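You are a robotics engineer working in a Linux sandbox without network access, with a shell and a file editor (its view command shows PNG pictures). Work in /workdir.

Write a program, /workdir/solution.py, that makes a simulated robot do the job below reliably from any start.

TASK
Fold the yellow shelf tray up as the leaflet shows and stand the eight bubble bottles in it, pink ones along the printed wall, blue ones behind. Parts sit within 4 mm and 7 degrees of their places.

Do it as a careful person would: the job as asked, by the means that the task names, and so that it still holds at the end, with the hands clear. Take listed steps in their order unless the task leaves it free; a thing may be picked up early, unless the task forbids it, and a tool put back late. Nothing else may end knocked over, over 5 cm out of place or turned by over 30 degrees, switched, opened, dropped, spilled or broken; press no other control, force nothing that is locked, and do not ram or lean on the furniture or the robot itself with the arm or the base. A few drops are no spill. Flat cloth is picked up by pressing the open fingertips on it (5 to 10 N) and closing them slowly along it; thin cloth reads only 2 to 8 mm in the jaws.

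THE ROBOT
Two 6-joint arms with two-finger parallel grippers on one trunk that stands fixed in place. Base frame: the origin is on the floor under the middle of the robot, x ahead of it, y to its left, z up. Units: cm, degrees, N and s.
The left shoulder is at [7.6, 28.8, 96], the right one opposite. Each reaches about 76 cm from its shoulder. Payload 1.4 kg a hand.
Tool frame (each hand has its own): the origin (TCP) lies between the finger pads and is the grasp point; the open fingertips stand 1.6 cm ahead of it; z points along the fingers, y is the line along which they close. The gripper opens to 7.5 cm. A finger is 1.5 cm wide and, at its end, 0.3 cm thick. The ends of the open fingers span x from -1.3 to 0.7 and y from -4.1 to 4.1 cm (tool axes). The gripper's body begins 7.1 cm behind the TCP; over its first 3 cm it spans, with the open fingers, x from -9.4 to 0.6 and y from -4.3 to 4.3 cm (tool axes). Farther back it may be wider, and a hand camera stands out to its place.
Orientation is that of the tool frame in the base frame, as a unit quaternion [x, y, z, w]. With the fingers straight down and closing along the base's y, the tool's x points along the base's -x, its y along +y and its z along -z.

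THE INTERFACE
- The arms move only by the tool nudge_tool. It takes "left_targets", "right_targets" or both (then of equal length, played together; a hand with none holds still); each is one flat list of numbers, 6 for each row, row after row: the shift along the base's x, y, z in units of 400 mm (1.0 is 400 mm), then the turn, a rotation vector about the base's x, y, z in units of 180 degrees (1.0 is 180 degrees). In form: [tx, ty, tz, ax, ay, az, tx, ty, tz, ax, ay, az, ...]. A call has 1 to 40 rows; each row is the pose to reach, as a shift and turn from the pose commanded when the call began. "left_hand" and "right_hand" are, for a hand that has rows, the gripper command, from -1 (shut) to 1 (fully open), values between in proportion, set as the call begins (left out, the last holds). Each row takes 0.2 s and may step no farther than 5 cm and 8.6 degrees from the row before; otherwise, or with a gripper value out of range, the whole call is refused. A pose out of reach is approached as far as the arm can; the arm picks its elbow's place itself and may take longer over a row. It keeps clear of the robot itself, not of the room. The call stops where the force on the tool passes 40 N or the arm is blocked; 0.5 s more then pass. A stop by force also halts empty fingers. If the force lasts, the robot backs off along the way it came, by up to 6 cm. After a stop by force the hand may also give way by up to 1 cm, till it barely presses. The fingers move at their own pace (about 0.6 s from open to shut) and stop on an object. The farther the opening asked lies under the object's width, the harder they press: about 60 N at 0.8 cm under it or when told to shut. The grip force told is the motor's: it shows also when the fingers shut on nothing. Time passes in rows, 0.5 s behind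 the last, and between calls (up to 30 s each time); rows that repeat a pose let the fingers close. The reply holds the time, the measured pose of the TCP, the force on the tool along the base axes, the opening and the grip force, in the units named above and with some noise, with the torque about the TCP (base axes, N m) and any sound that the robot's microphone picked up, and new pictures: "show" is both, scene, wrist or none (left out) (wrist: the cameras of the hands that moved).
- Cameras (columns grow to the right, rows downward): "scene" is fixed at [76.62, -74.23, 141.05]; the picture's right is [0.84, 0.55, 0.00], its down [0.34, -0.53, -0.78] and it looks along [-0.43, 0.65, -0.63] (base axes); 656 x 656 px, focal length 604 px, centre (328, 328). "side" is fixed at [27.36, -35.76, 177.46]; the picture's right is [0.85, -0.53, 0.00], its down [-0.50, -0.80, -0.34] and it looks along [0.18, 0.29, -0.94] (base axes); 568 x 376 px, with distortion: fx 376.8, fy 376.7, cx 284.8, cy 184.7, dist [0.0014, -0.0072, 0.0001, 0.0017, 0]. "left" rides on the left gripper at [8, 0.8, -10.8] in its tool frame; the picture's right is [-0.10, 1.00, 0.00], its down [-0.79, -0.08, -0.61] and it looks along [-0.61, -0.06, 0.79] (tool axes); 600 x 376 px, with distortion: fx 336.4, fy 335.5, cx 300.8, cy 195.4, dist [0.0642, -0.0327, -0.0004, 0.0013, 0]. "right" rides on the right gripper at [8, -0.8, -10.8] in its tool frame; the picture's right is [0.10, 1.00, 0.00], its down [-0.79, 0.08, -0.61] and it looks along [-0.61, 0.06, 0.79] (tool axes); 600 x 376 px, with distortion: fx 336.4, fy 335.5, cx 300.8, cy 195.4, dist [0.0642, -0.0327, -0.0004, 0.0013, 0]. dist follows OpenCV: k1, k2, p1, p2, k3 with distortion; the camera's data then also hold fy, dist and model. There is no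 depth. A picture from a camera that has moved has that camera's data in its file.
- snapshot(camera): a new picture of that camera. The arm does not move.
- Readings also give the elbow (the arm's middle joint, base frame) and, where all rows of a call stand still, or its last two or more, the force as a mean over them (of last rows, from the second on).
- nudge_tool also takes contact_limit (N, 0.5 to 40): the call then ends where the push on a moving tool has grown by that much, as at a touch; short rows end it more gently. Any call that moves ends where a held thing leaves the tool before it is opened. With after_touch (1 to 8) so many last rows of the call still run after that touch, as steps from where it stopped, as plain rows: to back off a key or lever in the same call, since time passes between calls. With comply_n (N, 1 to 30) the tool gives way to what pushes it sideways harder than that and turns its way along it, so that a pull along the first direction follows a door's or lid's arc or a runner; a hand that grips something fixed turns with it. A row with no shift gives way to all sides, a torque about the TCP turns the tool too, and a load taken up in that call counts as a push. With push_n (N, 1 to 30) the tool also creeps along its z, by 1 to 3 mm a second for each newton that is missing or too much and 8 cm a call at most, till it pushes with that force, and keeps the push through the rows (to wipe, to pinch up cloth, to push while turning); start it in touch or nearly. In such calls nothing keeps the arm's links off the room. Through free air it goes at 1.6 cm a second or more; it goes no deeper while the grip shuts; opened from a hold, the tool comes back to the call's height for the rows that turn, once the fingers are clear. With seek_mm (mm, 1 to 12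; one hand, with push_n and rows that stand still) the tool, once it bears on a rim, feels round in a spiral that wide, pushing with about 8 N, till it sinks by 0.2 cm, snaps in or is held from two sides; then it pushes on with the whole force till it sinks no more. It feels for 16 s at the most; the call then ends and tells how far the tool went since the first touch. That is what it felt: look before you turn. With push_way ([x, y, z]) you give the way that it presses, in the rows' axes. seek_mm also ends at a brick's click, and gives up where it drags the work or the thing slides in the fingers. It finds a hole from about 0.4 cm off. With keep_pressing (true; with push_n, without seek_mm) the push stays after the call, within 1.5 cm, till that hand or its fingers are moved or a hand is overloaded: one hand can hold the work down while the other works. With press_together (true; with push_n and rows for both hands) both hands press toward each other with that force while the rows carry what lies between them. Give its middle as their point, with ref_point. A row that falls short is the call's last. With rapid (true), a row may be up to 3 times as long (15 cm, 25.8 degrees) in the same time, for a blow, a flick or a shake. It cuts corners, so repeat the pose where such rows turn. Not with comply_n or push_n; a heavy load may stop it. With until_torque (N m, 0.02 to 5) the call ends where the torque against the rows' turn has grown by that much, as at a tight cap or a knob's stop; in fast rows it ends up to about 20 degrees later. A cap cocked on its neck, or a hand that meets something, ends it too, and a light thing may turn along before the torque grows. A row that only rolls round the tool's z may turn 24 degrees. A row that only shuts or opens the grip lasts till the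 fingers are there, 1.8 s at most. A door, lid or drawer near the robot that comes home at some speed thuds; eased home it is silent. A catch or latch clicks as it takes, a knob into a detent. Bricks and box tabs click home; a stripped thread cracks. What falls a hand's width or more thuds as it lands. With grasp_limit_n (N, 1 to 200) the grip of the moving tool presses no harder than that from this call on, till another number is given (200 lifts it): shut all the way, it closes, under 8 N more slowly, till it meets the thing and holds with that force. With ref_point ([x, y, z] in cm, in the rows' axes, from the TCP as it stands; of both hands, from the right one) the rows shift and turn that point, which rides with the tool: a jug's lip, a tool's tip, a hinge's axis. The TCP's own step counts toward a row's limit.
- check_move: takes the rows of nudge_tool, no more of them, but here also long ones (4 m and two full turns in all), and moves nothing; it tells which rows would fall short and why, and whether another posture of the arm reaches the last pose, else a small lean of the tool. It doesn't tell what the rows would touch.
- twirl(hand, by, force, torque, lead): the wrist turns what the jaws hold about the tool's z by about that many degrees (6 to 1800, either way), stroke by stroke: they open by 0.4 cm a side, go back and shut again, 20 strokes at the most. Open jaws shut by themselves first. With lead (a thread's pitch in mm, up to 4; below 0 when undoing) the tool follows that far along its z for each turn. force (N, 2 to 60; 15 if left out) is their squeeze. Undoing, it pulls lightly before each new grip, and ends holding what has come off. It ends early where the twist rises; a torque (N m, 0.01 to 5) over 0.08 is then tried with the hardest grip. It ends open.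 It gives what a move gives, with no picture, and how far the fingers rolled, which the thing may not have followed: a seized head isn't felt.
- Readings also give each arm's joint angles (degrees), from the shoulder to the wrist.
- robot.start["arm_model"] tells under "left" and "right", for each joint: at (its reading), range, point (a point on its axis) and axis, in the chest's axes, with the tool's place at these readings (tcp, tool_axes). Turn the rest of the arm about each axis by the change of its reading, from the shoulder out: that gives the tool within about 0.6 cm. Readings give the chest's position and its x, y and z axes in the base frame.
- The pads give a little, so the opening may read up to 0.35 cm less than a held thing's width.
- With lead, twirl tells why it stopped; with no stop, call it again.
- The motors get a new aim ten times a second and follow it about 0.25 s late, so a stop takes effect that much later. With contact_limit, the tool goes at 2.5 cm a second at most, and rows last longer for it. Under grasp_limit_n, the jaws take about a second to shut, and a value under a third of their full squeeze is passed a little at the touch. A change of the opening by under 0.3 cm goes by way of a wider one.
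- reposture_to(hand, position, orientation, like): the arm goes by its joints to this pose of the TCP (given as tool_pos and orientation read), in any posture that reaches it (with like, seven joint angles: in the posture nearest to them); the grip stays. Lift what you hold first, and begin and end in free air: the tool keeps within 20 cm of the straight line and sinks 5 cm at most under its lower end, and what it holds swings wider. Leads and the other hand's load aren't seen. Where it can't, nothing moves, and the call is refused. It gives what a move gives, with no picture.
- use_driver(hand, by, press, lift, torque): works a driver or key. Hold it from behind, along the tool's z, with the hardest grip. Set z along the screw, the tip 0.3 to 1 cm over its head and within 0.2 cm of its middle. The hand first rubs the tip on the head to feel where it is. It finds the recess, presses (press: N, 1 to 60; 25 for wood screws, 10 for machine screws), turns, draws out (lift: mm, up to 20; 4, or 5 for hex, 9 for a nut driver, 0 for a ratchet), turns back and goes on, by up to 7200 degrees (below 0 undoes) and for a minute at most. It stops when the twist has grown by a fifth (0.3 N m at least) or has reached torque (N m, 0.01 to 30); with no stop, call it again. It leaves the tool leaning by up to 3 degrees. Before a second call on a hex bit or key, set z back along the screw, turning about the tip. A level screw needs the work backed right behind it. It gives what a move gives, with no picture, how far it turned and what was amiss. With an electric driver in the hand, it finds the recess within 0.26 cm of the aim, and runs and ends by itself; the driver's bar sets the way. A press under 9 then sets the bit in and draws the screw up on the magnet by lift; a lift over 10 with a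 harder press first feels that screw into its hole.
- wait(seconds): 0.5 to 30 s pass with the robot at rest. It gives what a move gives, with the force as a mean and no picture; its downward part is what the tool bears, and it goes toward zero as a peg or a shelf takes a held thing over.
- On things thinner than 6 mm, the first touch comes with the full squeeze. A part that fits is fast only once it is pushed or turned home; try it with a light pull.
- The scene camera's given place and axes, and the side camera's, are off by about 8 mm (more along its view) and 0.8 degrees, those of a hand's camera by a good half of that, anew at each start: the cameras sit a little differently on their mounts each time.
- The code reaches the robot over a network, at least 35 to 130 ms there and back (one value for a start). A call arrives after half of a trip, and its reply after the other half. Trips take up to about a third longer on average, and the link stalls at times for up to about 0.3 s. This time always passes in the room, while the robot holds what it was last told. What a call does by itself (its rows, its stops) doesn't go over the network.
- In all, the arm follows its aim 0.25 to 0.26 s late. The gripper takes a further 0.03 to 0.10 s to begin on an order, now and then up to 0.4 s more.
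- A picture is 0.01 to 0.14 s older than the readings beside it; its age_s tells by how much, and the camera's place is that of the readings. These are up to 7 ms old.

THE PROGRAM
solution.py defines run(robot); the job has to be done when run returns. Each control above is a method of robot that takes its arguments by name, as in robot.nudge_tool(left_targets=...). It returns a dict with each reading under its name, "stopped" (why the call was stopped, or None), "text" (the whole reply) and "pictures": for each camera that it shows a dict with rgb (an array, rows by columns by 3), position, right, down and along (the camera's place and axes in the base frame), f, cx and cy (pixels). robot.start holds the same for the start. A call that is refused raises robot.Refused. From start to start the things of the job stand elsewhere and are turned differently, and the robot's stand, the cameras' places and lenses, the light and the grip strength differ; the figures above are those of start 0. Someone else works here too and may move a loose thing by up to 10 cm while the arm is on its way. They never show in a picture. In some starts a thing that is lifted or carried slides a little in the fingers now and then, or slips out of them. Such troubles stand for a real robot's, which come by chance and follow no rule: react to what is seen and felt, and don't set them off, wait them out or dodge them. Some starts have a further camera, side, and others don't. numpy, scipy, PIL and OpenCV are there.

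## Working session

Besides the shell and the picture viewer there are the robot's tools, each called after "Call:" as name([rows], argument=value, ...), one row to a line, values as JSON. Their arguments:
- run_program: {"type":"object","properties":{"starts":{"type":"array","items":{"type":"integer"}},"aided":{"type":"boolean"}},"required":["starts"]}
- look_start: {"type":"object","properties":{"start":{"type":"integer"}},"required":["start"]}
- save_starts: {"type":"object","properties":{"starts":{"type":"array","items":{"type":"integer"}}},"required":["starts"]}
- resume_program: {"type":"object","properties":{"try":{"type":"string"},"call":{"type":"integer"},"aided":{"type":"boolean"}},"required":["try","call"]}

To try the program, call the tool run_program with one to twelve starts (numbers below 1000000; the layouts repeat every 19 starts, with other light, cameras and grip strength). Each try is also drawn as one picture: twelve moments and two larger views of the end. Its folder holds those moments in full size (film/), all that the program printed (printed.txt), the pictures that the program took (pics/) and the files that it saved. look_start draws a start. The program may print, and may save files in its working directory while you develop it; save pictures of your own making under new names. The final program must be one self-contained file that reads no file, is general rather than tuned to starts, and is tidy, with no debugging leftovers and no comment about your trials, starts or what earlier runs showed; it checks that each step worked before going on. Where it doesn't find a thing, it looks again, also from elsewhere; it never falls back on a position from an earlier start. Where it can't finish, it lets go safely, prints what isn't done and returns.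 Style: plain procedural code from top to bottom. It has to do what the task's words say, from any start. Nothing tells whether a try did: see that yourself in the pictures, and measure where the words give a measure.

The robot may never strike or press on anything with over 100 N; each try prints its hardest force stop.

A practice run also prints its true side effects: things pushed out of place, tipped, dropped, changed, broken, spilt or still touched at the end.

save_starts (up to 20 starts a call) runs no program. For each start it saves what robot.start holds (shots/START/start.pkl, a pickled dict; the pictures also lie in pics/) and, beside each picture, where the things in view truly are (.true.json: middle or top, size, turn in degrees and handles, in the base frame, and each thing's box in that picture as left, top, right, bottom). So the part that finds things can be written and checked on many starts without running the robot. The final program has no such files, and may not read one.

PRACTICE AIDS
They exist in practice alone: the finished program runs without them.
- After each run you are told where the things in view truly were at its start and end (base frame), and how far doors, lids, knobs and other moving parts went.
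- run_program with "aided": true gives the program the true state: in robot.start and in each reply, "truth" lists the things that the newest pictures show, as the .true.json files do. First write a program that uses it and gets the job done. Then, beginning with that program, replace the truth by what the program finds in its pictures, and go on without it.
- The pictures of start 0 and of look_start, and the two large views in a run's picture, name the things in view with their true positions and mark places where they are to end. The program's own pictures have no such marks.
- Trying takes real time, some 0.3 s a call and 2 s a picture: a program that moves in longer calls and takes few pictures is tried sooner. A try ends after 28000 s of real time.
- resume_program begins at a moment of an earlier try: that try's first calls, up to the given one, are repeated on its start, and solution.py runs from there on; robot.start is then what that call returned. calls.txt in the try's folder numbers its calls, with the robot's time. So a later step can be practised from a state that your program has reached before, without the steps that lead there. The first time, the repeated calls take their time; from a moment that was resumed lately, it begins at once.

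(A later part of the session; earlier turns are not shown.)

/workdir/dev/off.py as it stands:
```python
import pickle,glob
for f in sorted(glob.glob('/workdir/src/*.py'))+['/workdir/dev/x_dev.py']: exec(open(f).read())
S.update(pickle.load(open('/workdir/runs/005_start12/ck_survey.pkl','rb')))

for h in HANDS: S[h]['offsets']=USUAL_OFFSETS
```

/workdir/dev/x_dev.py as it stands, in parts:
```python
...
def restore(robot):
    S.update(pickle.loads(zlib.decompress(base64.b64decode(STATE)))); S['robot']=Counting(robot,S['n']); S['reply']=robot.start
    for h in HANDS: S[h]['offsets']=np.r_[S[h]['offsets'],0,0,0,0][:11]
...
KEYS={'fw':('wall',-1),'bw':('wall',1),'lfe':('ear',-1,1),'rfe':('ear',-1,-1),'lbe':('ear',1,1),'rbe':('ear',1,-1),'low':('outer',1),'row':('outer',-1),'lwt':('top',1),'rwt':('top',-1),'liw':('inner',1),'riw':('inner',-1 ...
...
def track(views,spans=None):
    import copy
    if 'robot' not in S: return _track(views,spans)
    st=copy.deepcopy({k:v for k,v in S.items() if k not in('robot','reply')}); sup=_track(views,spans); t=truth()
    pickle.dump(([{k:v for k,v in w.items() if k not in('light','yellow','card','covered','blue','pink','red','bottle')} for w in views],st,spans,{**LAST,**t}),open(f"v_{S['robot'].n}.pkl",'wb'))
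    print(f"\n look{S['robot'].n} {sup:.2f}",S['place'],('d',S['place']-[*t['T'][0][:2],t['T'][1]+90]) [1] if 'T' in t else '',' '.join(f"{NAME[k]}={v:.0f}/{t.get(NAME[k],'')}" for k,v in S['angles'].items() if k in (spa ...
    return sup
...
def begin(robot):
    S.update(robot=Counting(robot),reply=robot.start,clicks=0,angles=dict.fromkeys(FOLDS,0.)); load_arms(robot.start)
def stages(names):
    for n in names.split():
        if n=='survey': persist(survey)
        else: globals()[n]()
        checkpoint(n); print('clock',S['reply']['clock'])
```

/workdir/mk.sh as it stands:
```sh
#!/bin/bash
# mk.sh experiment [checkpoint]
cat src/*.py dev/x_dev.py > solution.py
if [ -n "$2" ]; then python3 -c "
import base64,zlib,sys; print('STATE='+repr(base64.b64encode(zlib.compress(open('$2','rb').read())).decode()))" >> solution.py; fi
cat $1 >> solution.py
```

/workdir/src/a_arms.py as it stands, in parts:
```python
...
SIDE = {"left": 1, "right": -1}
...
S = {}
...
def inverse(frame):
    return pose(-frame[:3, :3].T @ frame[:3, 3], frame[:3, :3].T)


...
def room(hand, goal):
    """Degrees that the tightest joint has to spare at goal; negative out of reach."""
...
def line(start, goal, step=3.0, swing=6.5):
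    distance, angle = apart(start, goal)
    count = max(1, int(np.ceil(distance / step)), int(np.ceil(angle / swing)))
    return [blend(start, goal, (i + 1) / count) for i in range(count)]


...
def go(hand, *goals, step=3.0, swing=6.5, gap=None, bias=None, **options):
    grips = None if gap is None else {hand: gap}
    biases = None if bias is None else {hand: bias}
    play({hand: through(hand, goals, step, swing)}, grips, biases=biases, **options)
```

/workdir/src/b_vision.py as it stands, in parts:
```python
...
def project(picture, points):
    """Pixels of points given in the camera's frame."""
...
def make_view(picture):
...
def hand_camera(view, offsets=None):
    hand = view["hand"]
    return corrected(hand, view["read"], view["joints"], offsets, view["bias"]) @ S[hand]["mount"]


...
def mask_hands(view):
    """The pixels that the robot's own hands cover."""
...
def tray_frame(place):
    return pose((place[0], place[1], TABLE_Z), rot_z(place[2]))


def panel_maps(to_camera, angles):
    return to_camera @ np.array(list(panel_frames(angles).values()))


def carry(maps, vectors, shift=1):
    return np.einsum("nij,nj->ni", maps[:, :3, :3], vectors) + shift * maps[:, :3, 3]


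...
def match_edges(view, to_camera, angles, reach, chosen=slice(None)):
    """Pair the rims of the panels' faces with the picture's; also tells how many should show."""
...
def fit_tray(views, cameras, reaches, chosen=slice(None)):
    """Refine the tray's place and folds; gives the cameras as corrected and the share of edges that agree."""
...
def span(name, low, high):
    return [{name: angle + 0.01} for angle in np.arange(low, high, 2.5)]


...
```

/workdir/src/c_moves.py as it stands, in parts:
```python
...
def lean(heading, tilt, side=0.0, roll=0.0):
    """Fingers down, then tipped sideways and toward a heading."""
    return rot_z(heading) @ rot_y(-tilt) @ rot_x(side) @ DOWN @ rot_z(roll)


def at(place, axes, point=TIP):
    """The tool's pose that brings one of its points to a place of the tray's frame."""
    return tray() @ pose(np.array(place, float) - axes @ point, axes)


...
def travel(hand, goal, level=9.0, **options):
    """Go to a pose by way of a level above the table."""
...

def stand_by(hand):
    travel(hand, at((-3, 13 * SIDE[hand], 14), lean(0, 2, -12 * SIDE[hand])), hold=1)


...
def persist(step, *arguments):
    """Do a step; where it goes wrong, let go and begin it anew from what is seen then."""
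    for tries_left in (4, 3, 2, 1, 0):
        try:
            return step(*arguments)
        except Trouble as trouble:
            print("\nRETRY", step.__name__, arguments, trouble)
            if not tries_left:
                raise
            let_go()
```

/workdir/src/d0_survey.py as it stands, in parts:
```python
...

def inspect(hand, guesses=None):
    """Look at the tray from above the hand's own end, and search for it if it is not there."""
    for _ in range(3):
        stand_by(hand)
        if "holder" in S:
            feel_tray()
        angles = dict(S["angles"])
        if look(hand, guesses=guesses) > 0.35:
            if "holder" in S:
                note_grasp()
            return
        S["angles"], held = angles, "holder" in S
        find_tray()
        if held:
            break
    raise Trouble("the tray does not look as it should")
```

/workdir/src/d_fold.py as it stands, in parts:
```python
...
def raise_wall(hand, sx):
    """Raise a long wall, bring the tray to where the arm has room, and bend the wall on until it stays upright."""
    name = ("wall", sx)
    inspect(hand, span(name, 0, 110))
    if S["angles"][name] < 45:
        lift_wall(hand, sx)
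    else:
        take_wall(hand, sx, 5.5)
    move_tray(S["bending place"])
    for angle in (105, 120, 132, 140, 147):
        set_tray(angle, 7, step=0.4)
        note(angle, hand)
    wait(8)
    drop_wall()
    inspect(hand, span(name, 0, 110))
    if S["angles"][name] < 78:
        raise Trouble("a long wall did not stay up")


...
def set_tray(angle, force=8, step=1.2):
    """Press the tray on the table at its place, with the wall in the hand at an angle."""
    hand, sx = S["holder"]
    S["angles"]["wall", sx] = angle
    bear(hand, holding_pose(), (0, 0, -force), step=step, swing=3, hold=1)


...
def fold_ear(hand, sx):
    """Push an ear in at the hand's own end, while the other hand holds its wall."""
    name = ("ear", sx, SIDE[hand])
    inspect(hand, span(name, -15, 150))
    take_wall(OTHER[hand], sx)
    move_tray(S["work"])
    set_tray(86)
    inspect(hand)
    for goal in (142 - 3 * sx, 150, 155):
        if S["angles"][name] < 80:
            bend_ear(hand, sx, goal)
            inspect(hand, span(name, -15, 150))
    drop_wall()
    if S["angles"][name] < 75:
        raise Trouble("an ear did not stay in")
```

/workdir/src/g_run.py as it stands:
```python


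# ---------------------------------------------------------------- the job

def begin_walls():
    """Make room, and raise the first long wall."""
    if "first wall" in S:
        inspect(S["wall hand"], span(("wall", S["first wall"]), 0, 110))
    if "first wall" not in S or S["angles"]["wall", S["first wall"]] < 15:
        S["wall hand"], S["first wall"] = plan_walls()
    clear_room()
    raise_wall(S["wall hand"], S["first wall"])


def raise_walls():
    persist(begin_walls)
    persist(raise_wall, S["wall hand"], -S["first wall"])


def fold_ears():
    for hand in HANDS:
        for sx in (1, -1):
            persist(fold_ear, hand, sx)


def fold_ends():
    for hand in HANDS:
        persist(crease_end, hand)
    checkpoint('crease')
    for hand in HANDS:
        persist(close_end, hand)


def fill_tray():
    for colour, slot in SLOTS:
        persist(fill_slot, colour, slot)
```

```bash
cd /workdir && python3 - <<'E'
import re
p='src/c_moves.py'; s=open(p).read()
s=s.replace('''def stand_by(hand):
    travel(hand, at((-3, 13 * SIDE[hand], 14), lean(0, 2, -12 * SIDE[hand])), hold=1)
''','''def stand_by(hand, sx=1):
    """Bring the hand's camera over its own end of the tray, where it sees the side sx best."""
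    for back in range(12):
        goal = at((min(-3, 8 * sx) - back, 13 * SIDE[hand] - back * SIDE[hand] / 2, 14.5), lean(0, 1 + back, -12 * SIDE[hand]))
        if room(hand, goal) > 3:
            break
    travel(hand, goal, hold=1)
''')
s=s.replace('for tries_left in (4, 3, 2, 1, 0):','for tries_left in range(5, -1, -1):')
open(p,'w').write(s)
p='src/d0_survey.py'; s=open(p).read()
s=s.replace('def inspect(hand, guesses=None):','def inspect(hand, guesses=None, sx=1):').replace('        stand_by(hand)\n','        stand_by(hand, sx)\n')
open(p,'w').write(s)
p='src/d_fold.py'; s=open(p).read()
s=s.replace('inspect(hand, span(name, 0, 110))','inspect(hand, span(name, 0, 110), sx)').replace('inspect(hand, span(name, -15, 150))','inspect(hand, span(name, -15, 150), sx)')
s=s.replace('''    set_tray(86)
    inspect(hand)''','''    set_tray(86)
    inspect(hand, sx=sx)''')
open(p,'w').write(s)
p='src/g_run.py'; s=open(p).read()
s=s.replace('span(("wall", S["first wall"]), 0, 110))','span(("wall", S["first wall"]), 0, 110), S["first wall"])')
open(p,'w').write(s)
E
cat > dev/e44.py <<'E'
@guard
def run(robot):
    begin(robot); stages('survey raise_walls')
E
./mk.sh dev/e44.py
```

```text
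(no output)
```

Call:
run_program(starts=[19], aided=true)

```text
start 19: the program ran to its end; ended at 564 s after 325 calls; force stops 3, the hardest at 40 N; side effects: none; picture: runs/100_start19/film.png
truly, at the start (base frame, cm): yellow shelf tray middle [44.0, -1.8, 74.1], turned -108.0 degrees; small bubble bottle middle [41.3, 25.5, 79.9], turned 4.0 degrees; small bubble bottle middle [42.9, -30.2, 79.9], turned 167.0 degrees; small bubble bottle middle [44.5, 34.3, 79.9], turned 35.0 degrees; small bubble bottle middle [36.6, -38.7, 79.9], turned 72.0 degrees; small bubble bottle middle [56.8, -29.0, 79.9], turned 7.0 degrees; small bubble bottle middle [49.6, 22.2, 79.9], turned -28.0 degrees; small bubble bottle middle [58.8, -42.8, 79.9], turned 13.0 degrees; small bubble bottle middle [63.6, 21.7, 79.9], turned 69.0 degrees; yellow shelf tray left front ear middle [40.6, 12.5, 74.1], turned to -0.0 degrees (shut 90.0, open 0.0); yellow shelf tray front wall middle [36.5, 0.7, 74.1], turned to -0.0 degrees (shut 90.0, open 0.0); yellow shelf tray left outer wall middle [48.1, 10.5, 74.1], turned to 0.0 degrees (shut 90.0, open 0.0); yellow shelf tray left wall top middle [49.0, 13.2, 74.1], turned to -0.0 degrees (shut 90.0, open 0.0); yellow shelf tray left inner wall middle [49.8, 15.8, 74.1], turned to -0.0 degrees (shut 90.0, open 0.0); yellow shelf tray right front ear middle [32.7, -11.3, 74.1], turned to 0.0 degrees (shut 90.0, open 0.0); yellow shelf tray left back ear middle [55.3, 7.6, 74.1], turned to 0.0 degrees (shut 90.0, open 0.0)
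truly, at the end (base frame, cm): yellow shelf tray middle [45.2, -4.0, 74.1], turned -73.0 degrees; small bubble bottle middle [37.5, 34.9, 79.9], turned 21.0 degrees; small bubble bottle middle [43.4, -35.0, 79.9], turned 159.0 degrees; small bubble bottle middle [44.5, 34.3, 79.9], turned 35.0 degrees; small bubble bottle middle [36.6, -38.7, 79.9], turned 72.0 degrees; small bubble bottle middle [56.6, -34.9, 79.9], turned 0.0 degrees; small bubble bottle middle [52.5, 35.0, 79.9], turned -11.0 degrees; small bubble bottle middle [58.8, -42.8, 79.9], turned 13.0 degrees; small bubble bottle middle [63.6, 21.7, 79.9], turned 69.0 degrees; yellow shelf tray left front ear middle [35.3, 6.1, 76.2], turned to -6.4 degrees (shut 90.0, open 0.0); yellow shelf tray right back ear middle [54.6, -14.2, 76.4], turned to -10.3 degrees (shut 90.0, open 0.0); yellow shelf tray right front ear middle [42.6, -17.9, 76.2], turned to -6.4 degrees (shut 90.0, open 0.0); yellow shelf tray right outer wall middle [49.0, -16.4, 74.2], turned to 0.3 degrees (shut 90.0, open 0.0); yellow shelf tray right wall top middle [49.8, -19.1, 74.2], turned to 0.1 degrees (shut 90.0, open 0.0); yellow shelf tray left outer wall middle [41.5, 8.5, 74.2], turned to 0.4 degrees (shut 90.0, open 0.0); yellow shelf tray left back ear middle [47.3, 9.7, 76.4], turned to -10.3 degrees (shut 90.0, open 0.0)
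truly, parts that move: yellow shelf tray left front ear turns from 90 (shut) to 0 (open) degrees: -0 at the start, -17.9 to 0.1 on the way, -6.4 at the end; yellow shelf tray front wall turns from 90 (shut) to 0 (open) degrees: -0 at the start, -0 to 144.5 on the way, 69.1 at the end; yellow shelf tray left outer wall turns from 90 (shut) to 0 (open) degrees: 0 at the start, 0 to 0.8 on the way, 0.4 at the end; yellow shelf tray left wall top turns from 90 (shut) to 0 (open) degrees: -0 at the start, -0.1 to -0 on the way, -0.1 at the end; yellow shelf tray left inner wall turns from 90 (shut) to 0 (open) degrees: -0 at the start, -0.1 to -0 on the way, -0.1 at the end; yellow shelf tray right front ear turns from 90 (shut) to 0 (open) degrees: 0 at the start, -6.6 to 0.1 on the way, -6.4 at the end; yellow shelf tray left back ear turns from 90 (shut) to 0 (open) degrees: 0 at the start, -23.3 to 0.6 on the way, -10.3 at the end; yellow shelf tray right inner wall turns from 90 (shut) to 0 (open) degrees: -0 at the start, -0.1 to -0 on the way, -0.1 at the end
.5

 look256 0.96 [43.85 -4.51 19.95] [-0.75  0.09 -0.05] bw=14/12.3 rfe=0/-6.5
 [touch T=([44.6, -4.6, 74.1], -70.0, 0) bw=12.3 g7.23/3 F7,-1,4 H-4,-0,15 [10.18  5.68  0.11]] [1  g6.98/5 F11,-2,17 H-4,0,16] [0 bw=14.2 g6.82/14 F11,-2,16 H-4,1,15] [-3 bw=18.3 g6.78/12 F12,-1,17 H-3,1,16] [-6 bw=22.3 g6.75/9 F12,-2,18 H-4,0,14]
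  STOP call 265 stopped in row 1 (right hand): the force on the tool passed its limit at 40 N (the readings are from after the stop); the commanded pose is now the measured one

RETRY raise_wall ('left', 1) stopped in row 1 (right hand): the force on the tool passed its limit at 40 N (the readings are from after the stop); the commanded pose is now the measured one

 look274 0.70 [43.73 -5.02 20.23] [-0.87 -0.22  0.23] bw=11/11.8 lfe=0/-6.5

 look279 0.96 [43.87 -4.75 20.38] [-0.73  0.05  0.38] bw=14/11.8 rfe=0/-6.5
 [touch T=([44.6, -4.8, 74.1], -70.0, 0) bw=11.8 g7.22/2 F7,-1,4 H-3,1,15 [10.23  5.76  0.15]] [1  g6.94/2 F11,-2,18 H-4,1,15] [0 bw=13.5 g6.77/15 F11,-1,17 H-5,1,15] [-3 bw=17.4 g6.74/12 F12,-2,17 H-5,-0,14] [-6 bw=21.9 g6.69/10 F11,0,17 H-5,1,15] [-8 T=([44.5, -4.8, 74.1], -69.0, 0) bw=24.2 row=1.1 g6.35/9 F12,-2,17 H-4,0,15] [-10 bw=26.5 g6.14/12 F11,-1,16 H-5,1,16] [-12 bw=28.6 g6.11/10 F14,-1,17 H-4,-1,15] [-15 bw=32.4 g6.06/7 F13,-1,19 H-4,1,15] [-18 T=([44.4, -4.9, 74.1], -68.0, 0) bw=35.5 g5.66/6 F13,-1,18 H-6,1,15] [-21 T=([44.3, -4.9, 74.1], -68.0, 0) bw=38.0 g5.41/9 F13,-0,18 H-4,-0,15] [rest bw=18.9 g7.49/0 F1,-0,-1 H-4,0,16]

 look299 0.95 [43.49 -4.85 22.04] [-0.81  0.05  0.04] bw=18/18.9 rfe=0/-6.4
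 [touch  g7.22/2 F5,0,4 H-5,1,17 [10.69  5.67  0.14]] [touch  g7.23/3 F7,-1,4 H-5,0,16 [9.87 5.65 0.2 ]] [33 bw=29.5 g7.26/4 F11,1,-0 H-5,-0,16] [46 bw=43.0 g7.26/4 F11,2,2 H-5,-0,17] [54 bw=51.3 g7.26/5 F12,2,3 H-4,-0,16] [62 bw=58.3 lfe=-6.4 g7.26/4 F8,2,4 H-5,1,16] [82 bw=77.5 g7.23/2 F6,1,4 H-5,-0,16] [back bw=68.5 g7.22/1 F5,-2,-0 H-5,1,17] [pinch bw=89.6 g0.19/60 F-2,2,5 H-4,-0,16 [5.35 5.56 2.43]] [105 T=([44.5, -4.3, 74.2], -73.0, 0) bw=103.6 g0.19/60 F-2,-0,14] [120 T=([44.5, -4.3, 74.1], -73.0, 0) bw=119.1 g0.19/60 F-4,2,14] [132 T=([44.6, -4.3, 74.1], -73.0, 0) bw=131.4 g0.19/60 F-4,3,13] [140 T=([44.7, -4.3, 74.1], -73.0, 0) bw=139.3 lbe=-4.4 fw=82.3 g0.19/60 F-4,3,13] [147 T=([44.7, -4.4, 74.1], -74.0, 0) bw=145.1 lbe=-15.3 fw=57.3 g0.22/60 F-3,3,14]
 look325 0.44 [44.01 -4.2  15.13] [-1.19 -0.2  -1.87] bw=80/ lbe=0/-10.3 rbe=0/-10.3 lfe=0/-6.4 rfe=0/-6.4

checkpoint raise_walls call 325
clock 564.0
```

```bash
cd /workdir && cat runs/100_start19/printed.txt | cut -c1-1100 | sed -n 13,45p; python3 dev/tv.py runs/100_start19/v_325.pkl runs/100_start19/v_274.pkl
```

```text
move pink [49.06 22.34] [52. 35.] 1.5 15 gap 2.86 18 [-0.17  0.01  0.64] in jaws 23 [0.04 0.1  0.07] [ 0.43 -0.7 ]
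 look114 0.97 [ 43.22  -1.92 -18.47] [-0.78 -0.12 -0.47] fw=0/-0.0

 look119 0.99 [ 43.2   -2.17 -18.77] [-0.8  -0.37 -0.77] fw=3/0.0
 [touch T=([44.0, -1.8, 74.1], -108.0, 0) g7.22/2 F-9,1,1 H3,0,16 [-10.63   5.9    0.12]] [touch T=([44.2, -1.9, 74.1], -109.0, 0) g7.23/4 F-11,-0,1 H4,-1,17 [-10.41   6.07   0.09]] [1 fw=1.5 g7.06/9 F-12,-2,18 H4,-0,17] [0 fw=2.5 g6.85/17 F-12,-1,19 H5,-1,16] [-3 fw=6.6 g6.85/17 F-12,-2,18 H4,-0,16] [-6 T=([44.2, -1.9, 74.1], -110.0, 0) fw=11.1 g6.82/15 F-13,-3,18 H4,-1,16] [-8 fw=13.3 g6.78/14 F-13,-1,18 H4,0,16] [-10 fw=16.0 g6.77/13 F-13,-2,18 H4,-1,17] [-12 fw=19.2 g6.74/12 F-14,-2,18 H4,1,16] [-15 fw=23.4 g6.69/8 F-14,-1,19 H5,-0,16] [-18 T=([44.3, -1.9, 74.1], -110.0, 0) fw=26.0 row=1.1 g6.3/8 F-14,-1,17 H4,-0,16] [-21 fw=29.3 g6.1/11 F-15,-2,19 H5,-1,15] [rest fw=13.8 g7.46/0 F3,0,-1 H4,1,18]

 look140 0.99 [ 43.66  -1.91 -20.76] [-0.64 -0.01 -0.76] fw=13/13.8
 [touch  g7.22/3 F-7,0,2 H4,0,16 [-10.45   5.63   0.07]] [1 T=([44.3, -2.0, 74.1], -110.0, 0) fw=15.1 g7.06/9 F-12,-1,20 H4,1,16] [0 fw=16.2 g6.83/16 F-13,0,19 H4,-0,16] [-3 fw=20.1 g6.78/14 F-12,-1,21 H4,0,15] [-6 T=([44.4, -2.0, 74.1], -111.0, 0) fw=24.1 g6.75/11 F-13,-1,18 H5,-1,16] [-8 fw=27.4 g6.7/9 F-13,-3,18 H5,-1,16] [-10 fw=30.1 g6.37/10 F-12,-2,18 H5,0,16] [-12 fw=32.0 g6.16/12 F-13,-1,18 H4,1,16] [-15 fw=35.8 g6.11/9 F-14,-3,19 H4,0,17] [-18 T=([44.5, -2.0, 74.1], -111.0, 0) fw=39.0 g5.71/7 F-14,-1,20 H5,-0,16] [-21 T=([44.5, -2.0, 74.1], -112.0, 0) fw=41.3 g5.46/8 F-14,-1,18 H5,-0,16] [rest T=([44.6, -2.0, 74.1], -112.0, 0) fw=21.1 g7.46/0 F1,-0,-1 H4,-2,18]

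 look160 0.97 [ 43.98  -1.86 -22.03] [-0.62  0.14 -0.03] fw=19/21.1
 [touch  g7.23/2 F-7,0,2 H4,-1,18 [-10.06   5.63   0.2 ]] [29 fw=36.5 g7.28/5 F-13,2,4 H6,-1,16] [39 T=([44.6, -2.1, 74.1], -112.0, 0) fw=45.1 g7.28/5 F-12,3,4 H4,-1,17] [54 fw=58.5 g7.26/4 F-10,1,5 H4,-1,16] [77 fw=79.3 g7.25/3 F-8,1,3 H4,0,17] [back fw=72.0 g7.22/1 F-4,0,-1 H4,-1,18] [pinch fw=90.0 g0.19/60 F1,-0,9 H4,-1,17 [-5.38  5.52  2.41]] [105 T=([46.2, -3.8, 74.1], -73.0, 0) fw=101.4 g0.19/60 F-1,2,13] [120 T=([46.3, -3.7, 74.1], -72.0, 0) fw=117.0 g0.19/60 F1,2,11] [132 fw=129.0 g0.19/60 F4,3,14] [140 lfe=-2.3 fw=137.1 g0.19/59 F3,1,13] [147 T=([46.2, -3.8, 74.1], -72.0, 0) lfe=-11.9 fw=143.2 g0.22/60 F4,1,14]
 look184 0.66 [44.03 -4.28 17.21] [-0.77 -0.18  0.21] fw=86/85.9 lfe=0/-6.6 rfe=0/-6.6

 look186 0.68 [44.01 -4.29 17.03] [-0.79 -0.19  0.03] bw=-0/ lfe=0/-6.6 rfe=0/-6.6

 look191 0.94 [44.1  -4.12 17.29] [-0.7  -0.02  0.29] bw=0/0.4 rfe=0/-6.6
 [touch T=([44.8, -4.1, 74.1], -73.0, 0) fw=85.8 row=0.0 rfe=-6.6 g7.23/2 F6,-1,3 H-4,-1,18 [10.21  5.87  0.14]] [1 bw=1.0 g7.02/8 F12,-2,17 H-5,-1,18] [0 T=([44.8, -4.1, 74.1], -72.0, 0) bw=2.0 g6.69/9 F11,-0,18 H-3,-1,16] [-3 bw=5.7 g6.56/16 F12,-2,18 H-4,0,16] [-6 bw=9.2 g6.54/15 F12,-1,17 H-5,-0,17] [-8 bw=12.2 g6.53/13 F13,-2,17 H-5,-0,17] [-10 T=([44.7, -4.1, 74.1], -72.0, 0) bw=14.3 g6.51/13 F14,-1,17 H-5,-1,17] [-12 bw=16.9 g6.5/12 F13,-1,18 H-5,-1,17] [-15 bw=21.1 g6.45/10 F13,-1,17 H-5,-1,18] [-18 bw=24.8 g6.42/7 F13,-2,16 H-6,-1,17] [-21 T=([44.6, -4.1, 74.1], -71.0, 0) bw=27.4 g5.98/5 F14,-2,15 H-6,-2,17] [rest bw=12.4 g7.5/0 F0,-0,-2 H-5,-0,17]

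 look211 0.97 [43.84 -4.05 18.85] [-0.76  0.05 -0.15] bw=13/12.4 rfe=0/-6.6
 [touch  g7.23/2 F5,-0,4 H-5,-0,18 [10.37  5.78  0.15]] [1  g6.86/0 F10,-2,17 H-5,-1,17] [0 bw=14.3 g6.8/14 F11,-1,16 H-5,-1,18] [-3 bw=18.5 g6.75/11 F12,-2,16 H-6,-0,17] [-6 bw=22.8 g6.72/9 F12,-2,16 H-6,-0,18]
  STOP call 220 stopped in row 2 (right hand): the force on the tool passed its limit at 40 N (the readings are from after the stop); the commanded pose is now the measured one

RETRY raise_wall ('left', 1) stopped in row 2 (right hand): the force on the tool passed its limit at 40 N (the readings are from after the stop); the commanded pose is now the measured one

 look229 0.73 [44.01 -4.55 19.38] [-0.69 -0.15  0.38] bw=9/11.5 lfe=0/-6.5

 look234 0.95 [44.05 -4.47 19.25] [-0.65 -0.07  0.25] bw=12/11.5 rfe=0/-6.5
 [touch T=([44.7, -4.4, 74.1], -71.0, 0) bw=11.5 g7.2/2 F6,-0,4 H-4,0,17 [10.13  5.83  0.14]] [1  g6.98/6 F11,-3,16 H-5,-0,18] [0 bw=13.4 g6.78/12 F12,-2,17 H-4,1,16] [-3 bw=16.7 g6.75/11 F11,-2,18 H-4,-1,16]
  STOP call 242 stopped in row 2 (right hand): the force on the tool passed its limit at 40 N (the readings are from after the stop); the commanded pose is now the measured one

RETRY raise_wall ('left', 1) stopped in row 2 (right hand): the force on the tool passed its limit at 40 N (the readings are from after the stop); the commanded pose is now the measured one

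 look251 0.71 [43.73 -4.85 19.81] [-0.87 -0.25 -0.19] bw=12/12.3 lfe=0/-6.5
100_start19/v_325.pkl 0.44 [44.41 -3.89 16.92] [44.01 -4.2  15.13] [-1.19 -0.2  -1.87] bw=80/145.1 lbe=0/-10.3 rbe=0/-10.3 fw=85/57.3 lfe=0/-6.4 rfe=0/-6.4 0.4s
100_start19/v_274.pkl 0.70 [43.85 -4.51 19.95] [43.73 -5.02 20.23] [-0.87 -0.22  0.23] bw=11/11.8 lfe=0/-6.5 rfe=0/-6.6 0.4s
```

View /workdir/pics/a.png

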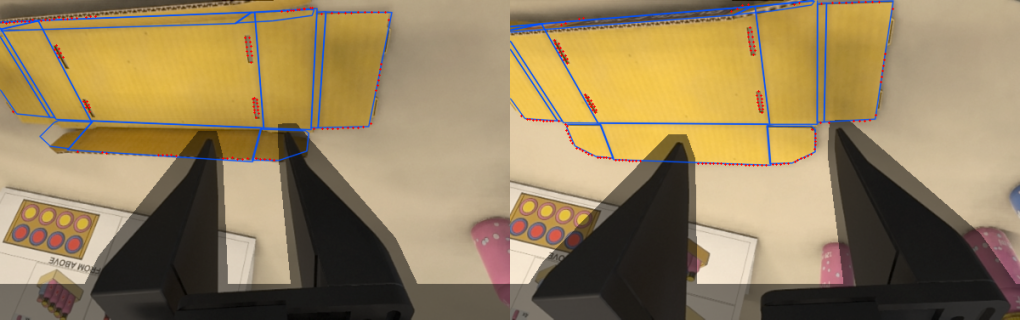

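```bash
cd /workdir && cat > dev/e48.py <<'E'
@guard
def run(robot):
    restore(robot)
    S['angles']['wall',-1]=69.; S['angles']['wall',1]=86.
    stages('fold_ears')
E
./mk.sh dev/e48.py runs/100_start19/ck_raise_walls.pkl
```

```text
(no output)
```

Call:
resume_program(try="100_start19", call=325, aided=true)

```text
start 19: the program ran to its end; ended at 728 s after 91 calls; force stops 3, the hardest at 40 N; side effects: none; picture: runs/101_start19/film.png
truly, at the start (base frame, cm): yellow shelf tray middle [44.0, -1.8, 74.1], turned -108.0 degrees; small bubble bottle middle [41.3, 25.5, 79.9], turned 4.0 degrees; small bubble bottle middle [42.9, -30.2, 79.9], turned 167.0 degrees; small bubble bottle middle [44.5, 34.3, 79.9], turned 35.0 degrees; small bubble bottle middle [36.6, -38.7, 79.9], turned 72.0 degrees; small bubble bottle middle [56.8, -29.0, 79.9], turned 7.0 degrees; small bubble bottle middle [49.6, 22.2, 79.9], turned -28.0 degrees; small bubble bottle middle [58.8, -42.8, 79.9], turned 13.0 degrees; small bubble bottle middle [63.6, 21.7, 79.9], turned 69.0 degrees; yellow shelf tray left front ear middle [40.6, 12.5, 74.1], turned to -0.0 degrees (shut 90.0, open 0.0); yellow shelf tray front wall middle [36.5, 0.7, 74.1], turned to -0.0 degrees (shut 90.0, open 0.0); yellow shelf tray left outer wall middle [48.1, 10.5, 74.1], turned to 0.0 degrees (shut 90.0, open 0.0); yellow shelf tray left wall top middle [49.0, 13.2, 74.1], turned to -0.0 degrees (shut 90.0, open 0.0); yellow shelf tray left inner wall middle [49.8, 15.8, 74.1], turned to -0.0 degrees (shut 90.0, open 0.0); yellow shelf tray right front ear middle [32.7, -11.3, 74.1], turned to 0.0 degrees (shut 90.0, open 0.0); yellow shelf tray left back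 ear middle [55.3, 7.6, 74.1], turned to 0.0 degrees (shut 90.0, open 0.0)
truly, at the end (base frame, cm): yellow shelf tray middle [43.3, 0.0, 74.1], turned -90.0 degrees; small bubble bottle middle [37.5, 34.9, 79.9], turned 21.0 degrees; small bubble bottle middle [43.4, -35.0, 79.9], turned 159.0 degrees; small bubble bottle middle [44.5, 34.3, 79.9], turned 35.0 degrees; small bubble bottle middle [36.6, -38.7, 79.9], turned 72.0 degrees; small bubble bottle middle [56.6, -34.9, 79.9], turned 0.0 degrees; small bubble bottle middle [52.5, 35.0, 79.9], turned -11.0 degrees; small bubble bottle middle [58.8, -42.8, 79.9], turned 13.0 degrees; small bubble bottle middle [63.6, 21.7, 79.9], turned 69.0 degrees; yellow shelf tray front wall middle [37.7, -0.1, 76.6], turned to 86.1 degrees (shut 90.0, open 0.0); yellow shelf tray left front ear middle [40.0, 10.2, 76.6], turned to 89.1 degrees (shut 90.0, open 0.0); yellow shelf tray left back ear middle [46.5, 10.0, 76.6], turned to 95.8 degrees (shut 90.0, open 0.0); yellow shelf tray right front ear middle [40.2, -10.2, 76.6], turned to 91.2 degrees (shut 90.0, open 0.0); yellow shelf tray back wall middle [48.9, 0.0, 76.6], turned to 87.2 degrees (shut 90.0, open 0.0); yellow shelf tray left outer wall middle [43.2, 13.0, 74.2], turned to 0.2 degrees (shut 90.0, open 0.0); yellow shelf tray left wall top middle [43.2, 15.8, 74.2], turned to -0.1 degrees (shut 90.0, open 0.0)
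truly, parts that move: yellow shelf tray left front ear turns from 90 (shut) to 0 (open) degrees: -0 at the start, -17.9 to 150.9 on the way, 89.1 at the end; yellow shelf tray front wall turns from 90 (shut) to 0 (open) degrees: -0 at the start, -0 to 144.5 on the way, 86.1 at the end; yellow shelf tray left outer wall turns from 90 (shut) to 0 (open) degrees: 0 at the start, 0 to 0.8 on the way, 0.2 at the end; yellow shelf tray left wall top turns from 90 (shut) to 0 (open) degrees: -0 at the start, -0.1 to -0 on the way, -0.1 at the end; yellow shelf tray left inner wall turns from 90 (shut) to 0 (open) degrees: -0 at the start, -0.1 to -0 on the way, -0.1 at the end; yellow shelf tray right front ear turns from 90 (shut) to 0 (open) degrees: 0 at the start, -6.6 to 154.1 on the way, 91.2 at the end; yellow shelf tray left back ear turns from 90 (shut) to 0 (open) degrees: 0 at the start, -23.3 to 162.1 on the way, 95.8 at the end; yellow shelf tray right inner wall turns from 90 (shut) to 0 (open) degrees: -0 at the start, -0.1 to -0 on the way, -0.1 at the end
 lbe=-8/-10.3 rbe=0/-10.3 lfe=0/-6.4 rfe=0/-6.4
 [pinch T=([44.8, -4.0, 74.2], -74.0, 0) bw=87.2 rbe=-10.3 fw=69.1 rfe=-6.4 lfe=-6.4 g0.21/60 F3,-1,6 [ 5.39 -4.16  2.18]]
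 look335 0.85 [42.24 -0.1   0.28] [-0.76 -0.1   0.28] rbe=0/-10.3 lfe=0/-6.4 rfe=0/-6.4
 [90 T=([43.0, 0.0, 74.2], -90.0, 0) lbe=81.4 g0.0/46 F2,-0,1 H-0,-2,7] [115 lbe=109.1 g0.0/46 F-0,2,-2 H-2,-2,7] [135 lbe=138.5 g0.0/46 F-1,2,-0 H-1,-2,7] [155 lbe=160.0 g0.0/46 F-3,3,0 H-1,-2,8] [held lbe=162.1 g0.0/46 F-2,2,1 H-0,-1,8] [rest lbe=95.9 g0.0/46 F-1,0,-1 H1,-1,8]

 look345 0.88 [42.32 -0.02  0.4 ] [-0.68 -0.02  0.4 ] lbe=96/ rbe=0/-10.2 lfe=0/-6.3 rfe=0/-6.4

 look350 0.79 [42.18 -0.18 -0.12] [-0.82 -0.18 -0.12] rbe=0/-10.2 lfe=75/-6.3 rfe=0/-6.3
 [pinch fw=70.9 g0.19/60 F-1,-0,6 [-6.1  -4.17  2.08]]
 look358 0.52 [42.48 -0.34 -1.36] [-0.82 -0.24 -0.36] rbe=0/-10.2 lfe=75/-6.3 rfe=0/-6.3
 [90 T=([43.4, -0.1, 74.2], -91.0, 0) lfe=84.5 fw=84.7 g0.0/46 F-2,2,0 H0,-1,9] [115 lfe=109.9 g0.0/46 F-2,2,0 H2,-1,8] [140 lfe=129.1 g0.0/46 F-1,2,1 H1,-1,8] [160 lfe=150.8 g0.0/46 F-0,1,0 H1,-1,8] [held T=([43.3, 0.0, 74.2], -91.0, 0) g0.0/46 F0,2,1 H1,-1,9] [rest lfe=89.2 g0.0/46 F0,-0,-1 H2,-0,8]

 look368 0.60 [42.54 -0.24 -1.09] [-0.76 -0.24 -0.09] rbe=0/-10.2 lfe=90/89.2 rfe=0/-6.3

 look373 0.64 [42.54 -0.02 -0.59] [-0.76 -0.02  0.41] rbe=-10/-10.2 rfe=0/-6.3
 [pinch T=([43.3, -0.1, 74.1], -90.0, 0) bw=85.8 g0.21/60 F-2,0,2 [5.49 4.07 2.17]]
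 look381 0.58 [42.27  0.08  0.6 ] [-0.93  0.18  0.6 ] rfe=0/-6.3
 [85 T=([43.1, 0.0, 74.2], -91.0, 0) rbe=81.1 bw=87.1 g0.0/45 F2,-1,-0 H-1,1,6] [115 rbe=117.0 g0.0/45 F2,-1,-0 H-1,0,6] [140 rbe=145.8 g0.0/46 F-2,-2,0 H0,0,7] [held T=([43.1, 0.0, 74.2], -90.0, 0) rbe=146.9 g0.0/45 F-3,-3,2 H-0,-0,7] [rest T=([43.1, 0.0, 74.1], -90.0, 0) rbe=86.6 g0.0/45 F-1,-0,-0 H-1,1,8]

 look390 0.82 [42.28  0.05 -0.28] [-0.82  0.05 -0.28] lbe=100/95.8 rbe=86/ fw=80/85.0 rfe=0/-6.3

 look395 0.63 [42.21  0.2  -0.14] [-0.89  0.2  -0.14] fw=80/85.0 rfe=-1/-6.3
 [pinch T=([42.9, 0.0, 74.2], -90.0, 0) fw=80.1 g0.19/60 F-1,-1,8 [-5.86  3.89  2.21]]
 look403 0.74 [42.43  0.32  1.04] [-0.87  0.22  0.04] 
 [90 T=([43.3, 0.1, 74.2], -89.0, 0) rfe=86.1 fw=85.2 g0.0/46 F-2,-1,1 H2,-0,7] [120 rfe=115.5 g0.0/46 F-3,-3,1 H2,1,6] [140 rfe=132.1 g0.0/45 F-1,-2,0 H1,0,7] [155 rfe=153.7 g0.0/45 F-2,-1,1 H2,0,6] [held  g0.0/46 F1,-2,1 H2,1,7] [rest rfe=91.3 g0.0/46 F1,0,-2 H2,1,6]

 look413 0.73 [42.3   0.27  1.32] [-1.    0.17  0.32] rfe=92/91.2

checkpoint fold_ears call 416
clock 728.2
```

```bash
cd /workdir && python3 dev/tv.py runs/101_start19/v_350.pkl runs/101_start19/v_368.pkl runs/101_start19/v_395.pkl runs/101_start19/v_381.pkl
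```

```text
101_start19/v_350.pkl 0.79 [42.27 -0.12  0.39] [42.18 -0.18 -0.12] [-0.82 -0.18 -0.12] rbe=0/-10.2 lfe=75/-6.3 rfe=0/-6.3 0.4s
101_start19/v_368.pkl 0.60 [42.48 -0.35 -1.54] [42.54 -0.24 -1.09] [-0.76 -0.24 -0.09] rbe=0/-10.2 lfe=90/89.2 rfe=0/-6.3 0.4s
101_start19/v_395.pkl 0.63 [42.17 -0.   -0.47] [42.21  0.2  -0.14] [-0.89  0.2  -0.14] fw=80/85.0 rfe=-1/-6.3 0.4s
101_start19/v_381.pkl 0.58 [42.45  0.04 -0.14] [42.27  0.08  0.6 ] [-0.93  0.18  0.6 ] rfe=0/-6.3 0.2s
```

View /workdir/pics/a.png

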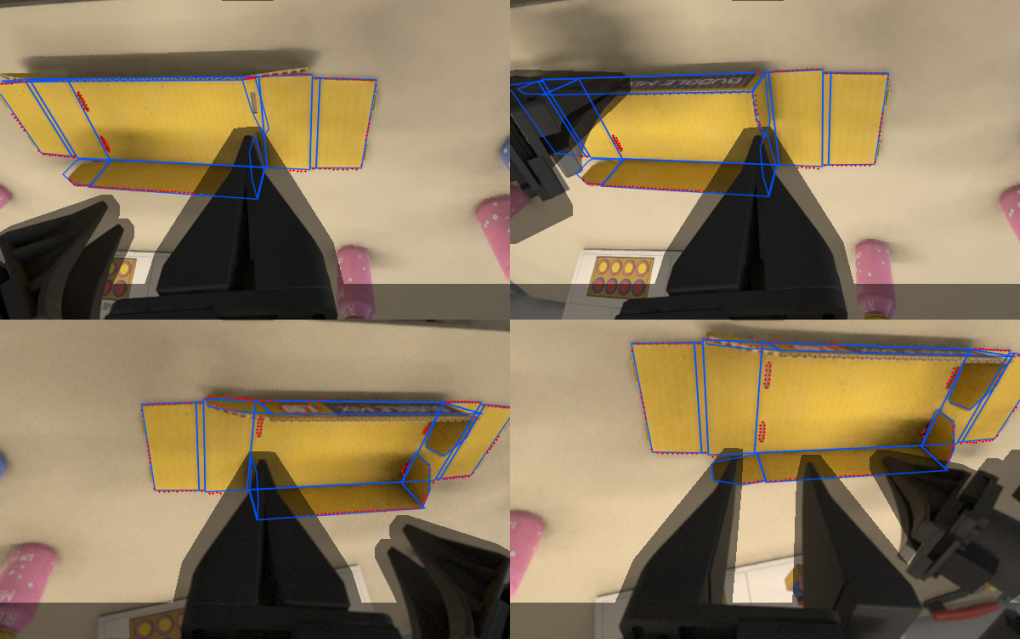

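```bash
cd /workdir && python3 - <<'E'
p='src/c_moves.py'; s=open(p).read()
s=s.replace("    travel(hand, goal, hold=1)\n","    travel(hand, goal, hold=1)\n    go(hand, goal, gap=7.5, hold=1)\n")
open(p,'w').write(s)
E
cat > dev/e48.py <<'E'
@guard
def run(robot):
    restore(robot)
    stages('fold_ends')
E
./mk.sh dev/e48.py runs/101_start19/ck_fold_ears.pkl
```

```text
(no output)
```

Call:
resume_program(try="101_start19", call=416, aided=true)

```text
start 19: the program ran to its end; ended at 1000 s after 145 calls; force stops 0; side effects: none; picture: runs/102_start19/film.png
truly, at the start (base frame, cm): yellow shelf tray middle [44.0, -1.8, 74.1], turned -108.0 degrees; small bubble bottle middle [41.3, 25.5, 79.9], turned 4.0 degrees; small bubble bottle middle [42.9, -30.2, 79.9], turned 167.0 degrees; small bubble bottle middle [44.5, 34.3, 79.9], turned 35.0 degrees; small bubble bottle middle [36.6, -38.7, 79.9], turned 72.0 degrees; small bubble bottle middle [56.8, -29.0, 79.9], turned 7.0 degrees; small bubble bottle middle [49.6, 22.2, 79.9], turned -28.0 degrees; small bubble bottle middle [58.8, -42.8, 79.9], turned 13.0 degrees; small bubble bottle middle [63.6, 21.7, 79.9], turned 69.0 degrees; yellow shelf tray left front ear middle [40.6, 12.5, 74.1], turned to -0.0 degrees (shut 90.0, open 0.0); yellow shelf tray front wall middle [36.5, 0.7, 74.1], turned to -0.0 degrees (shut 90.0, open 0.0); yellow shelf tray left outer wall middle [48.1, 10.5, 74.1], turned to 0.0 degrees (shut 90.0, open 0.0); yellow shelf tray left wall top middle [49.0, 13.2, 74.1], turned to -0.0 degrees (shut 90.0, open 0.0); yellow shelf tray left inner wall middle [49.8, 15.8, 74.1], turned to -0.0 degrees (shut 90.0, open 0.0); yellow shelf tray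 right front ear middle [32.7, -11.3, 74.1], turned to 0.0 degrees (shut 90.0, open 0.0); yellow shelf tray left back ear middle [55.3, 7.6, 74.1], turned to 0.0 degrees (shut 90.0, open 0.0)
truly, at the end (base frame, cm): yellow shelf tray middle [42.3, 1.2, 74.1], turned -92.0 degrees; small bubble bottle middle [37.5, 34.9, 79.9], turned 21.0 degrees; small bubble bottle middle [43.4, -35.0, 79.9], turned 159.0 degrees; small bubble bottle middle [44.5, 34.3, 79.9], turned 35.0 degrees; small bubble bottle middle [36.6, -38.7, 79.9], turned 72.0 degrees; small bubble bottle middle [56.6, -34.9, 79.9], turned 0.0 degrees; small bubble bottle middle [52.5, 35.0, 79.9], turned -11.0 degrees; small bubble bottle middle [58.8, -42.8, 79.9], turned 13.0 degrees; small bubble bottle middle [63.6, 21.7, 79.9], turned 69.0 degrees; yellow shelf tray left wall top middle [42.7, 11.4, 79.1], turned to 88.9 degrees (shut 90.0, open 0.0); yellow shelf tray left front ear middle [39.5, 11.5, 76.5], turned to 89.4 degrees (shut 90.0, open 0.0); yellow shelf tray left inner wall middle [42.6, 11.0, 76.7], turned to 90.3 degrees (shut 90.0, open 0.0); yellow shelf tray left outer wall middle [42.7, 11.7, 76.6], turned to 89.4 degrees (shut 90.0, open 0.0); yellow shelf tray front wall middle [36.8, 1.4, 76.6], turned to 88.6 degrees (shut 90.0, open 0.0); yellow shelf tray right wall top middle [41.9, -9.0, 79.1], turned to 88.0 degrees (shut 90.0, open 0.0); yellow shelf tray left back ear middle [45.9, 11.3, 76.6], turned to 89.4 degrees (shut 90.0, open 0.0)
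truly, parts that move: yellow shelf tray left front ear turns from 90 (shut) to 0 (open) degrees: -0 at the start, -6.4 to 150.9 on the way, 89.4 at the end; yellow shelf tray front wall turns from 90 (shut) to 0 (open) degrees: -0 at the start, -0 to 88.7 on the way, 88.6 at the end; yellow shelf tray left outer wall turns from 90 (shut) to 0 (open) degrees: 0 at the start, 0 to 90.6 on the way, 89.4 at the end; yellow shelf tray left wall top turns from 90 (shut) to 0 (open) degrees: -0 at the start, -0.1 to 98.7 on the way, 88.9 at the end; yellow shelf tray left inner wall turns from 90 (shut) to 0 (open) degrees: -0 at the start, -0.1 to 108.3 on the way, 90.3 at the end; yellow shelf tray right front ear turns from 90 (shut) to 0 (open) degrees: 0 at the start, -6.4 to 154.1 on the way, 89.4 at the end; yellow shelf tray left back ear turns from 90 (shut) to 0 (open) degrees: 0 at the start, -10.3 to 162.1 on the way, 89.4 at the end; yellow shelf tray right back ear turns from 90 (shut) to 0 (open) degrees: -10.3 at the start, -10.3 to 146.9 on the way, 89.4 at the end

 look419 0.67 [43.1  -0.23 -0.42] [-0.2  -0.23 -0.42] low=0/0.2 lwt=3/-0.1 liw=3/-0.1
 [pinch T=([43.8, -0.1, 74.1], -91.0, 0) fw=86.8 rfe=91.2 rbe=86.4 bw=87.1 lfe=89.1 g0.19/60 F-3,-1,3 [-5.68 -4.16  2.15]] [tipped T=([43.7, -8.0, 83.4], -81.0, 56) g0.19/60 F-2,-1,1]

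 look438 0.60 [42.27 -0.15 -0.19] [-0.33 -0.25 -0.19] low=15/ lwt=3/1.3 liw=3/1.4

 look441 0.61 [42.05  0.06 -0.14] [-0.55 -0.04 -0.14] low=19/26.5 row=-1/ rwt=2/ riw=2/
 [pinch T=([42.9, 0.0, 74.1], -90.0, 0) fw=88.4 low=26.3 lbe=95.2 lwt=1.3 g0.19/60 F-2,1,3 [-5.44  4.09  2.25]] [tipped T=([43.8, 8.1, 83.3], -99.0, 56) fw=87.2 liw=1.3 g0.19/60 F-1,1,1]

 look460 0.61 [42.55  0.33 -0.17] [-0.25  0.33 -0.17] low=19/26.3 row=20/ rwt=4/1.3 riw=4/1.4

checkpoint crease call 460

 look463 0.64 [42.31 -0.07 -0.19] [-0.49 -0.07 -0.19] low=21/ lwt=4/1.3 liw=4/1.3
 [pinch T=([43.2, 0.0, 74.2], -90.0, 0) row=26.6 rwt=1.3 riw=1.4 g0.19/60 F-1,-1,2 [-5.49 -6.64  2.24]]
 look472 0.70 [42.35 -1.59  0.43] [-0.65 -0.09  0.43] row=22/26.6

  SOUND call 495 ['heard: click, click']
 | 0 [89.4, 89.7, 90.2] 5.34 8 [ 3. -4. 24.] [10.28  3.92]
 look505 0.70 [42.53 -1.23  0.84] [-0.07 -0.03 -1.16] low=92/ lwt=83/88.9 liw=96/ row=19/26.5

 look511 0.54 [42.46 -1.01  1.63] [-0.14  0.19 -0.37] lwt=83/88.9 liw=96/90.2 row=13/ rwt=3/1.2 riw=3/1.3
 [pinch T=([43.5, -1.1, 74.2], -88.0, 0) liw=90.2 lwt=88.9 low=89.4 lbe=89.4 g0.19/60 F1,-0,5 [-5.37  6.53  2.18]]
 look520 0.55 [43.17  1.94  0.03] [0.17 0.34 0.03] lbe=95/89.4 lwt=83/88.9 liw=96/90.2
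 | 0 [89.6, 70.8, 107.4] 5.31 7 [ 4.  4. 22.] [-10.53   3.9 ]
  SOUND call 550 ['heard: click, click']
 | 1 [89.5, 89.4, 91.1] 5.31 7 [ 3.  4. 23.] [-10.98   3.86]
 look558 0.53 [41.9   1.14 -2.1 ] [-0.4   0.14 -0.1 ] lbe=95/89.4 lwt=84/88.9 liw=96/90.3 row=91/ rwt=83/88.0 riw=96/

checkpoint fold_ends call 561
clock 1000.1
```

```bash
cd /workdir && python3 dev/tv.py runs/102_start19/v_438.pkl runs/102_start19/v_511.pkl runs/102_start19/v_505.pkl runs/102_start19/v_558.pkl
```

```text
102_start19/v_438.pkl 0.60 [41.79 -0.01  0.44] [42.27 -0.15 -0.19] [-0.33 -0.25 -0.19] low=15/ lwt=3/1.3 liw=3/1.4 0.5s
102_start19/v_511.pkl 0.54 [42.33 -1.1   1.11] [42.46 -1.01  1.63] [-0.14  0.19 -0.37] bw=93/87.1 lwt=83/88.9 liw=96/90.2 row=13/26.6 rwt=3/1.2 riw=3/1.3 0.5s
102_start19/v_505.pkl 0.70 [42.02 -1.2   1.61] [42.53 -1.23  0.84] [-0.07 -0.03 -1.16] bw=92/87.1 low=92/26.3 lwt=83/88.9 liw=96/1.3 row=19/26.5 0.5s
102_start19/v_558.pkl 0.53 [42.56  1.33 -1.92] [41.9   1.14 -2.1 ] [-0.4   0.14 -0.1 ] lbe=95/89.4 rfe=85/91.2 lwt=84/88.9 liw=96/90.3 row=91/26.6 rwt=83/88.0 riw=96/1.4 0.5s
```

View /workdir/pics/a.png

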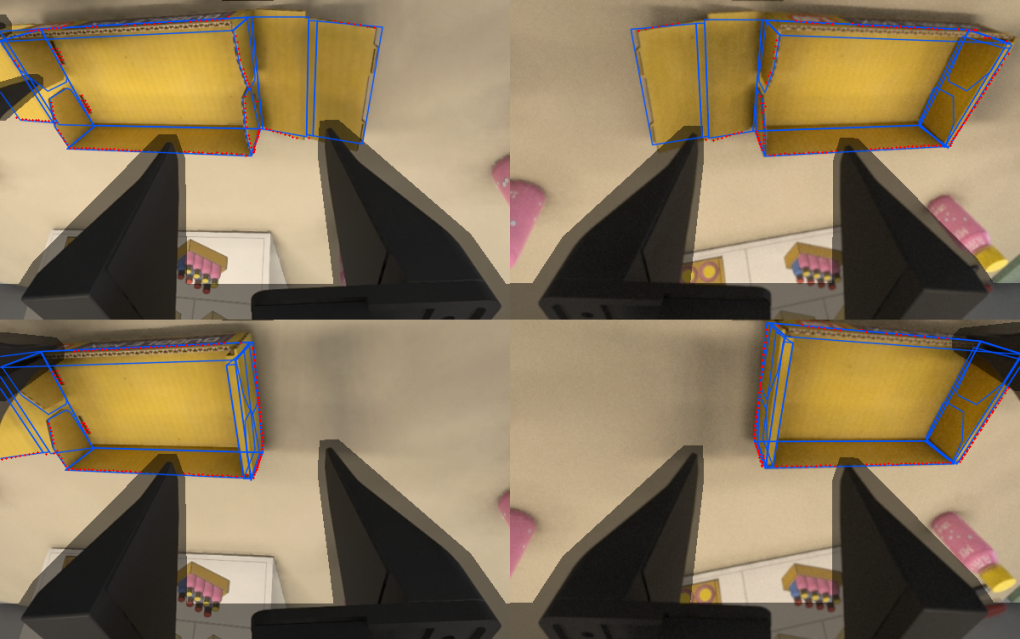

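```bash
cd /workdir && cat > dev/zv.py <<'E'
# zv.py file x,y,w,h [name=angle ...] : zoomed replay of a look
exec(open('/workdir/dev/off.py').read())
import sys
def load(f):
    V,st,spans,t=pickle.load(open(f,'rb')); S.update(st); S.pop('robot',None)
    V=[{**v,**make_view(v)} for v in V]; return [dict(v,covered=mask_hands(v)) for v in V],spans,t
def zoom(v,cam,box,k=3,reach=4):
    x,y,w,h=box
    im=cv2.resize((255*(v['rgb'][y:y+h,x:x+w,::-1]/255.)**.7).astype('u1'),None,fx=k,fy=k,interpolation=cv2.INTER_CUBIC)
    fr=inverse(cam)@tray_frame(S['place']); m,n=match_edges(v,fr,S['angles'],reach)
    P=project(v,carry(panel_maps(fr,S['angles'])[m[0]],m[1]))
    T=lambda p:tuple(np.round((p-[x,y]+.5)*k-.5).astype(int))
    for p,q in zip(P,m[2]): cv2.line(im,T(p),T(q),(0,0,255),1); cv2.circle(im,T(p),2,(255,0,0),-1)
    return im
if __name__=='__main__':
    ims=[]
    for a in sys.argv[1:]:
        f,box,*ang=a.split(':'); V,spans,t=load(f)
        for s in ang: n,x=s.split('='); S['angles'][KEYS[n]]=float(x); spans=None
        sup=track(V,spans); cams,sup=fit_tray(V,[hand_camera(v) for v in V],(8,4,3))
        print(sup,S['place']-[*t['T'][0][:2],t['T'][1]+90],{NAME[k]:round(float(v)) for k,v in S['angles'].items()})
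        ims.append(zoom(V[0],cams[0],tuple(map(int,box.split(',')))))
    cv2.imwrite('pics/a.png',np.vstack(ims))
E
python3 dev/zv.py runs/102_start19/v_438.pkl:60,0,400,190:low=26 runs/102_start19/v_558.pkl:200,0,400,190
```

```text
0.6926406926406926 [-0.87 -0.04  0.3 ] {'bw': 88, 'lbe': 95, 'rbe': 87, 'fw': 87, 'lfe': 89, 'rfe': 93, 'low': 27, 'lwt': 3, 'liw': 3, 'row': 0, 'rwt': 0, 'riw': 0}
0.5294117647058824 [-0.4   0.12 -0.14] {'bw': 90, 'lbe': 95, 'rbe': 86, 'fw': 89, 'lfe': 86, 'rfe': 85, 'low': 88, 'lwt': 84, 'liw': 96, 'row': 92, 'rwt': 83, 'riw': 96}
```

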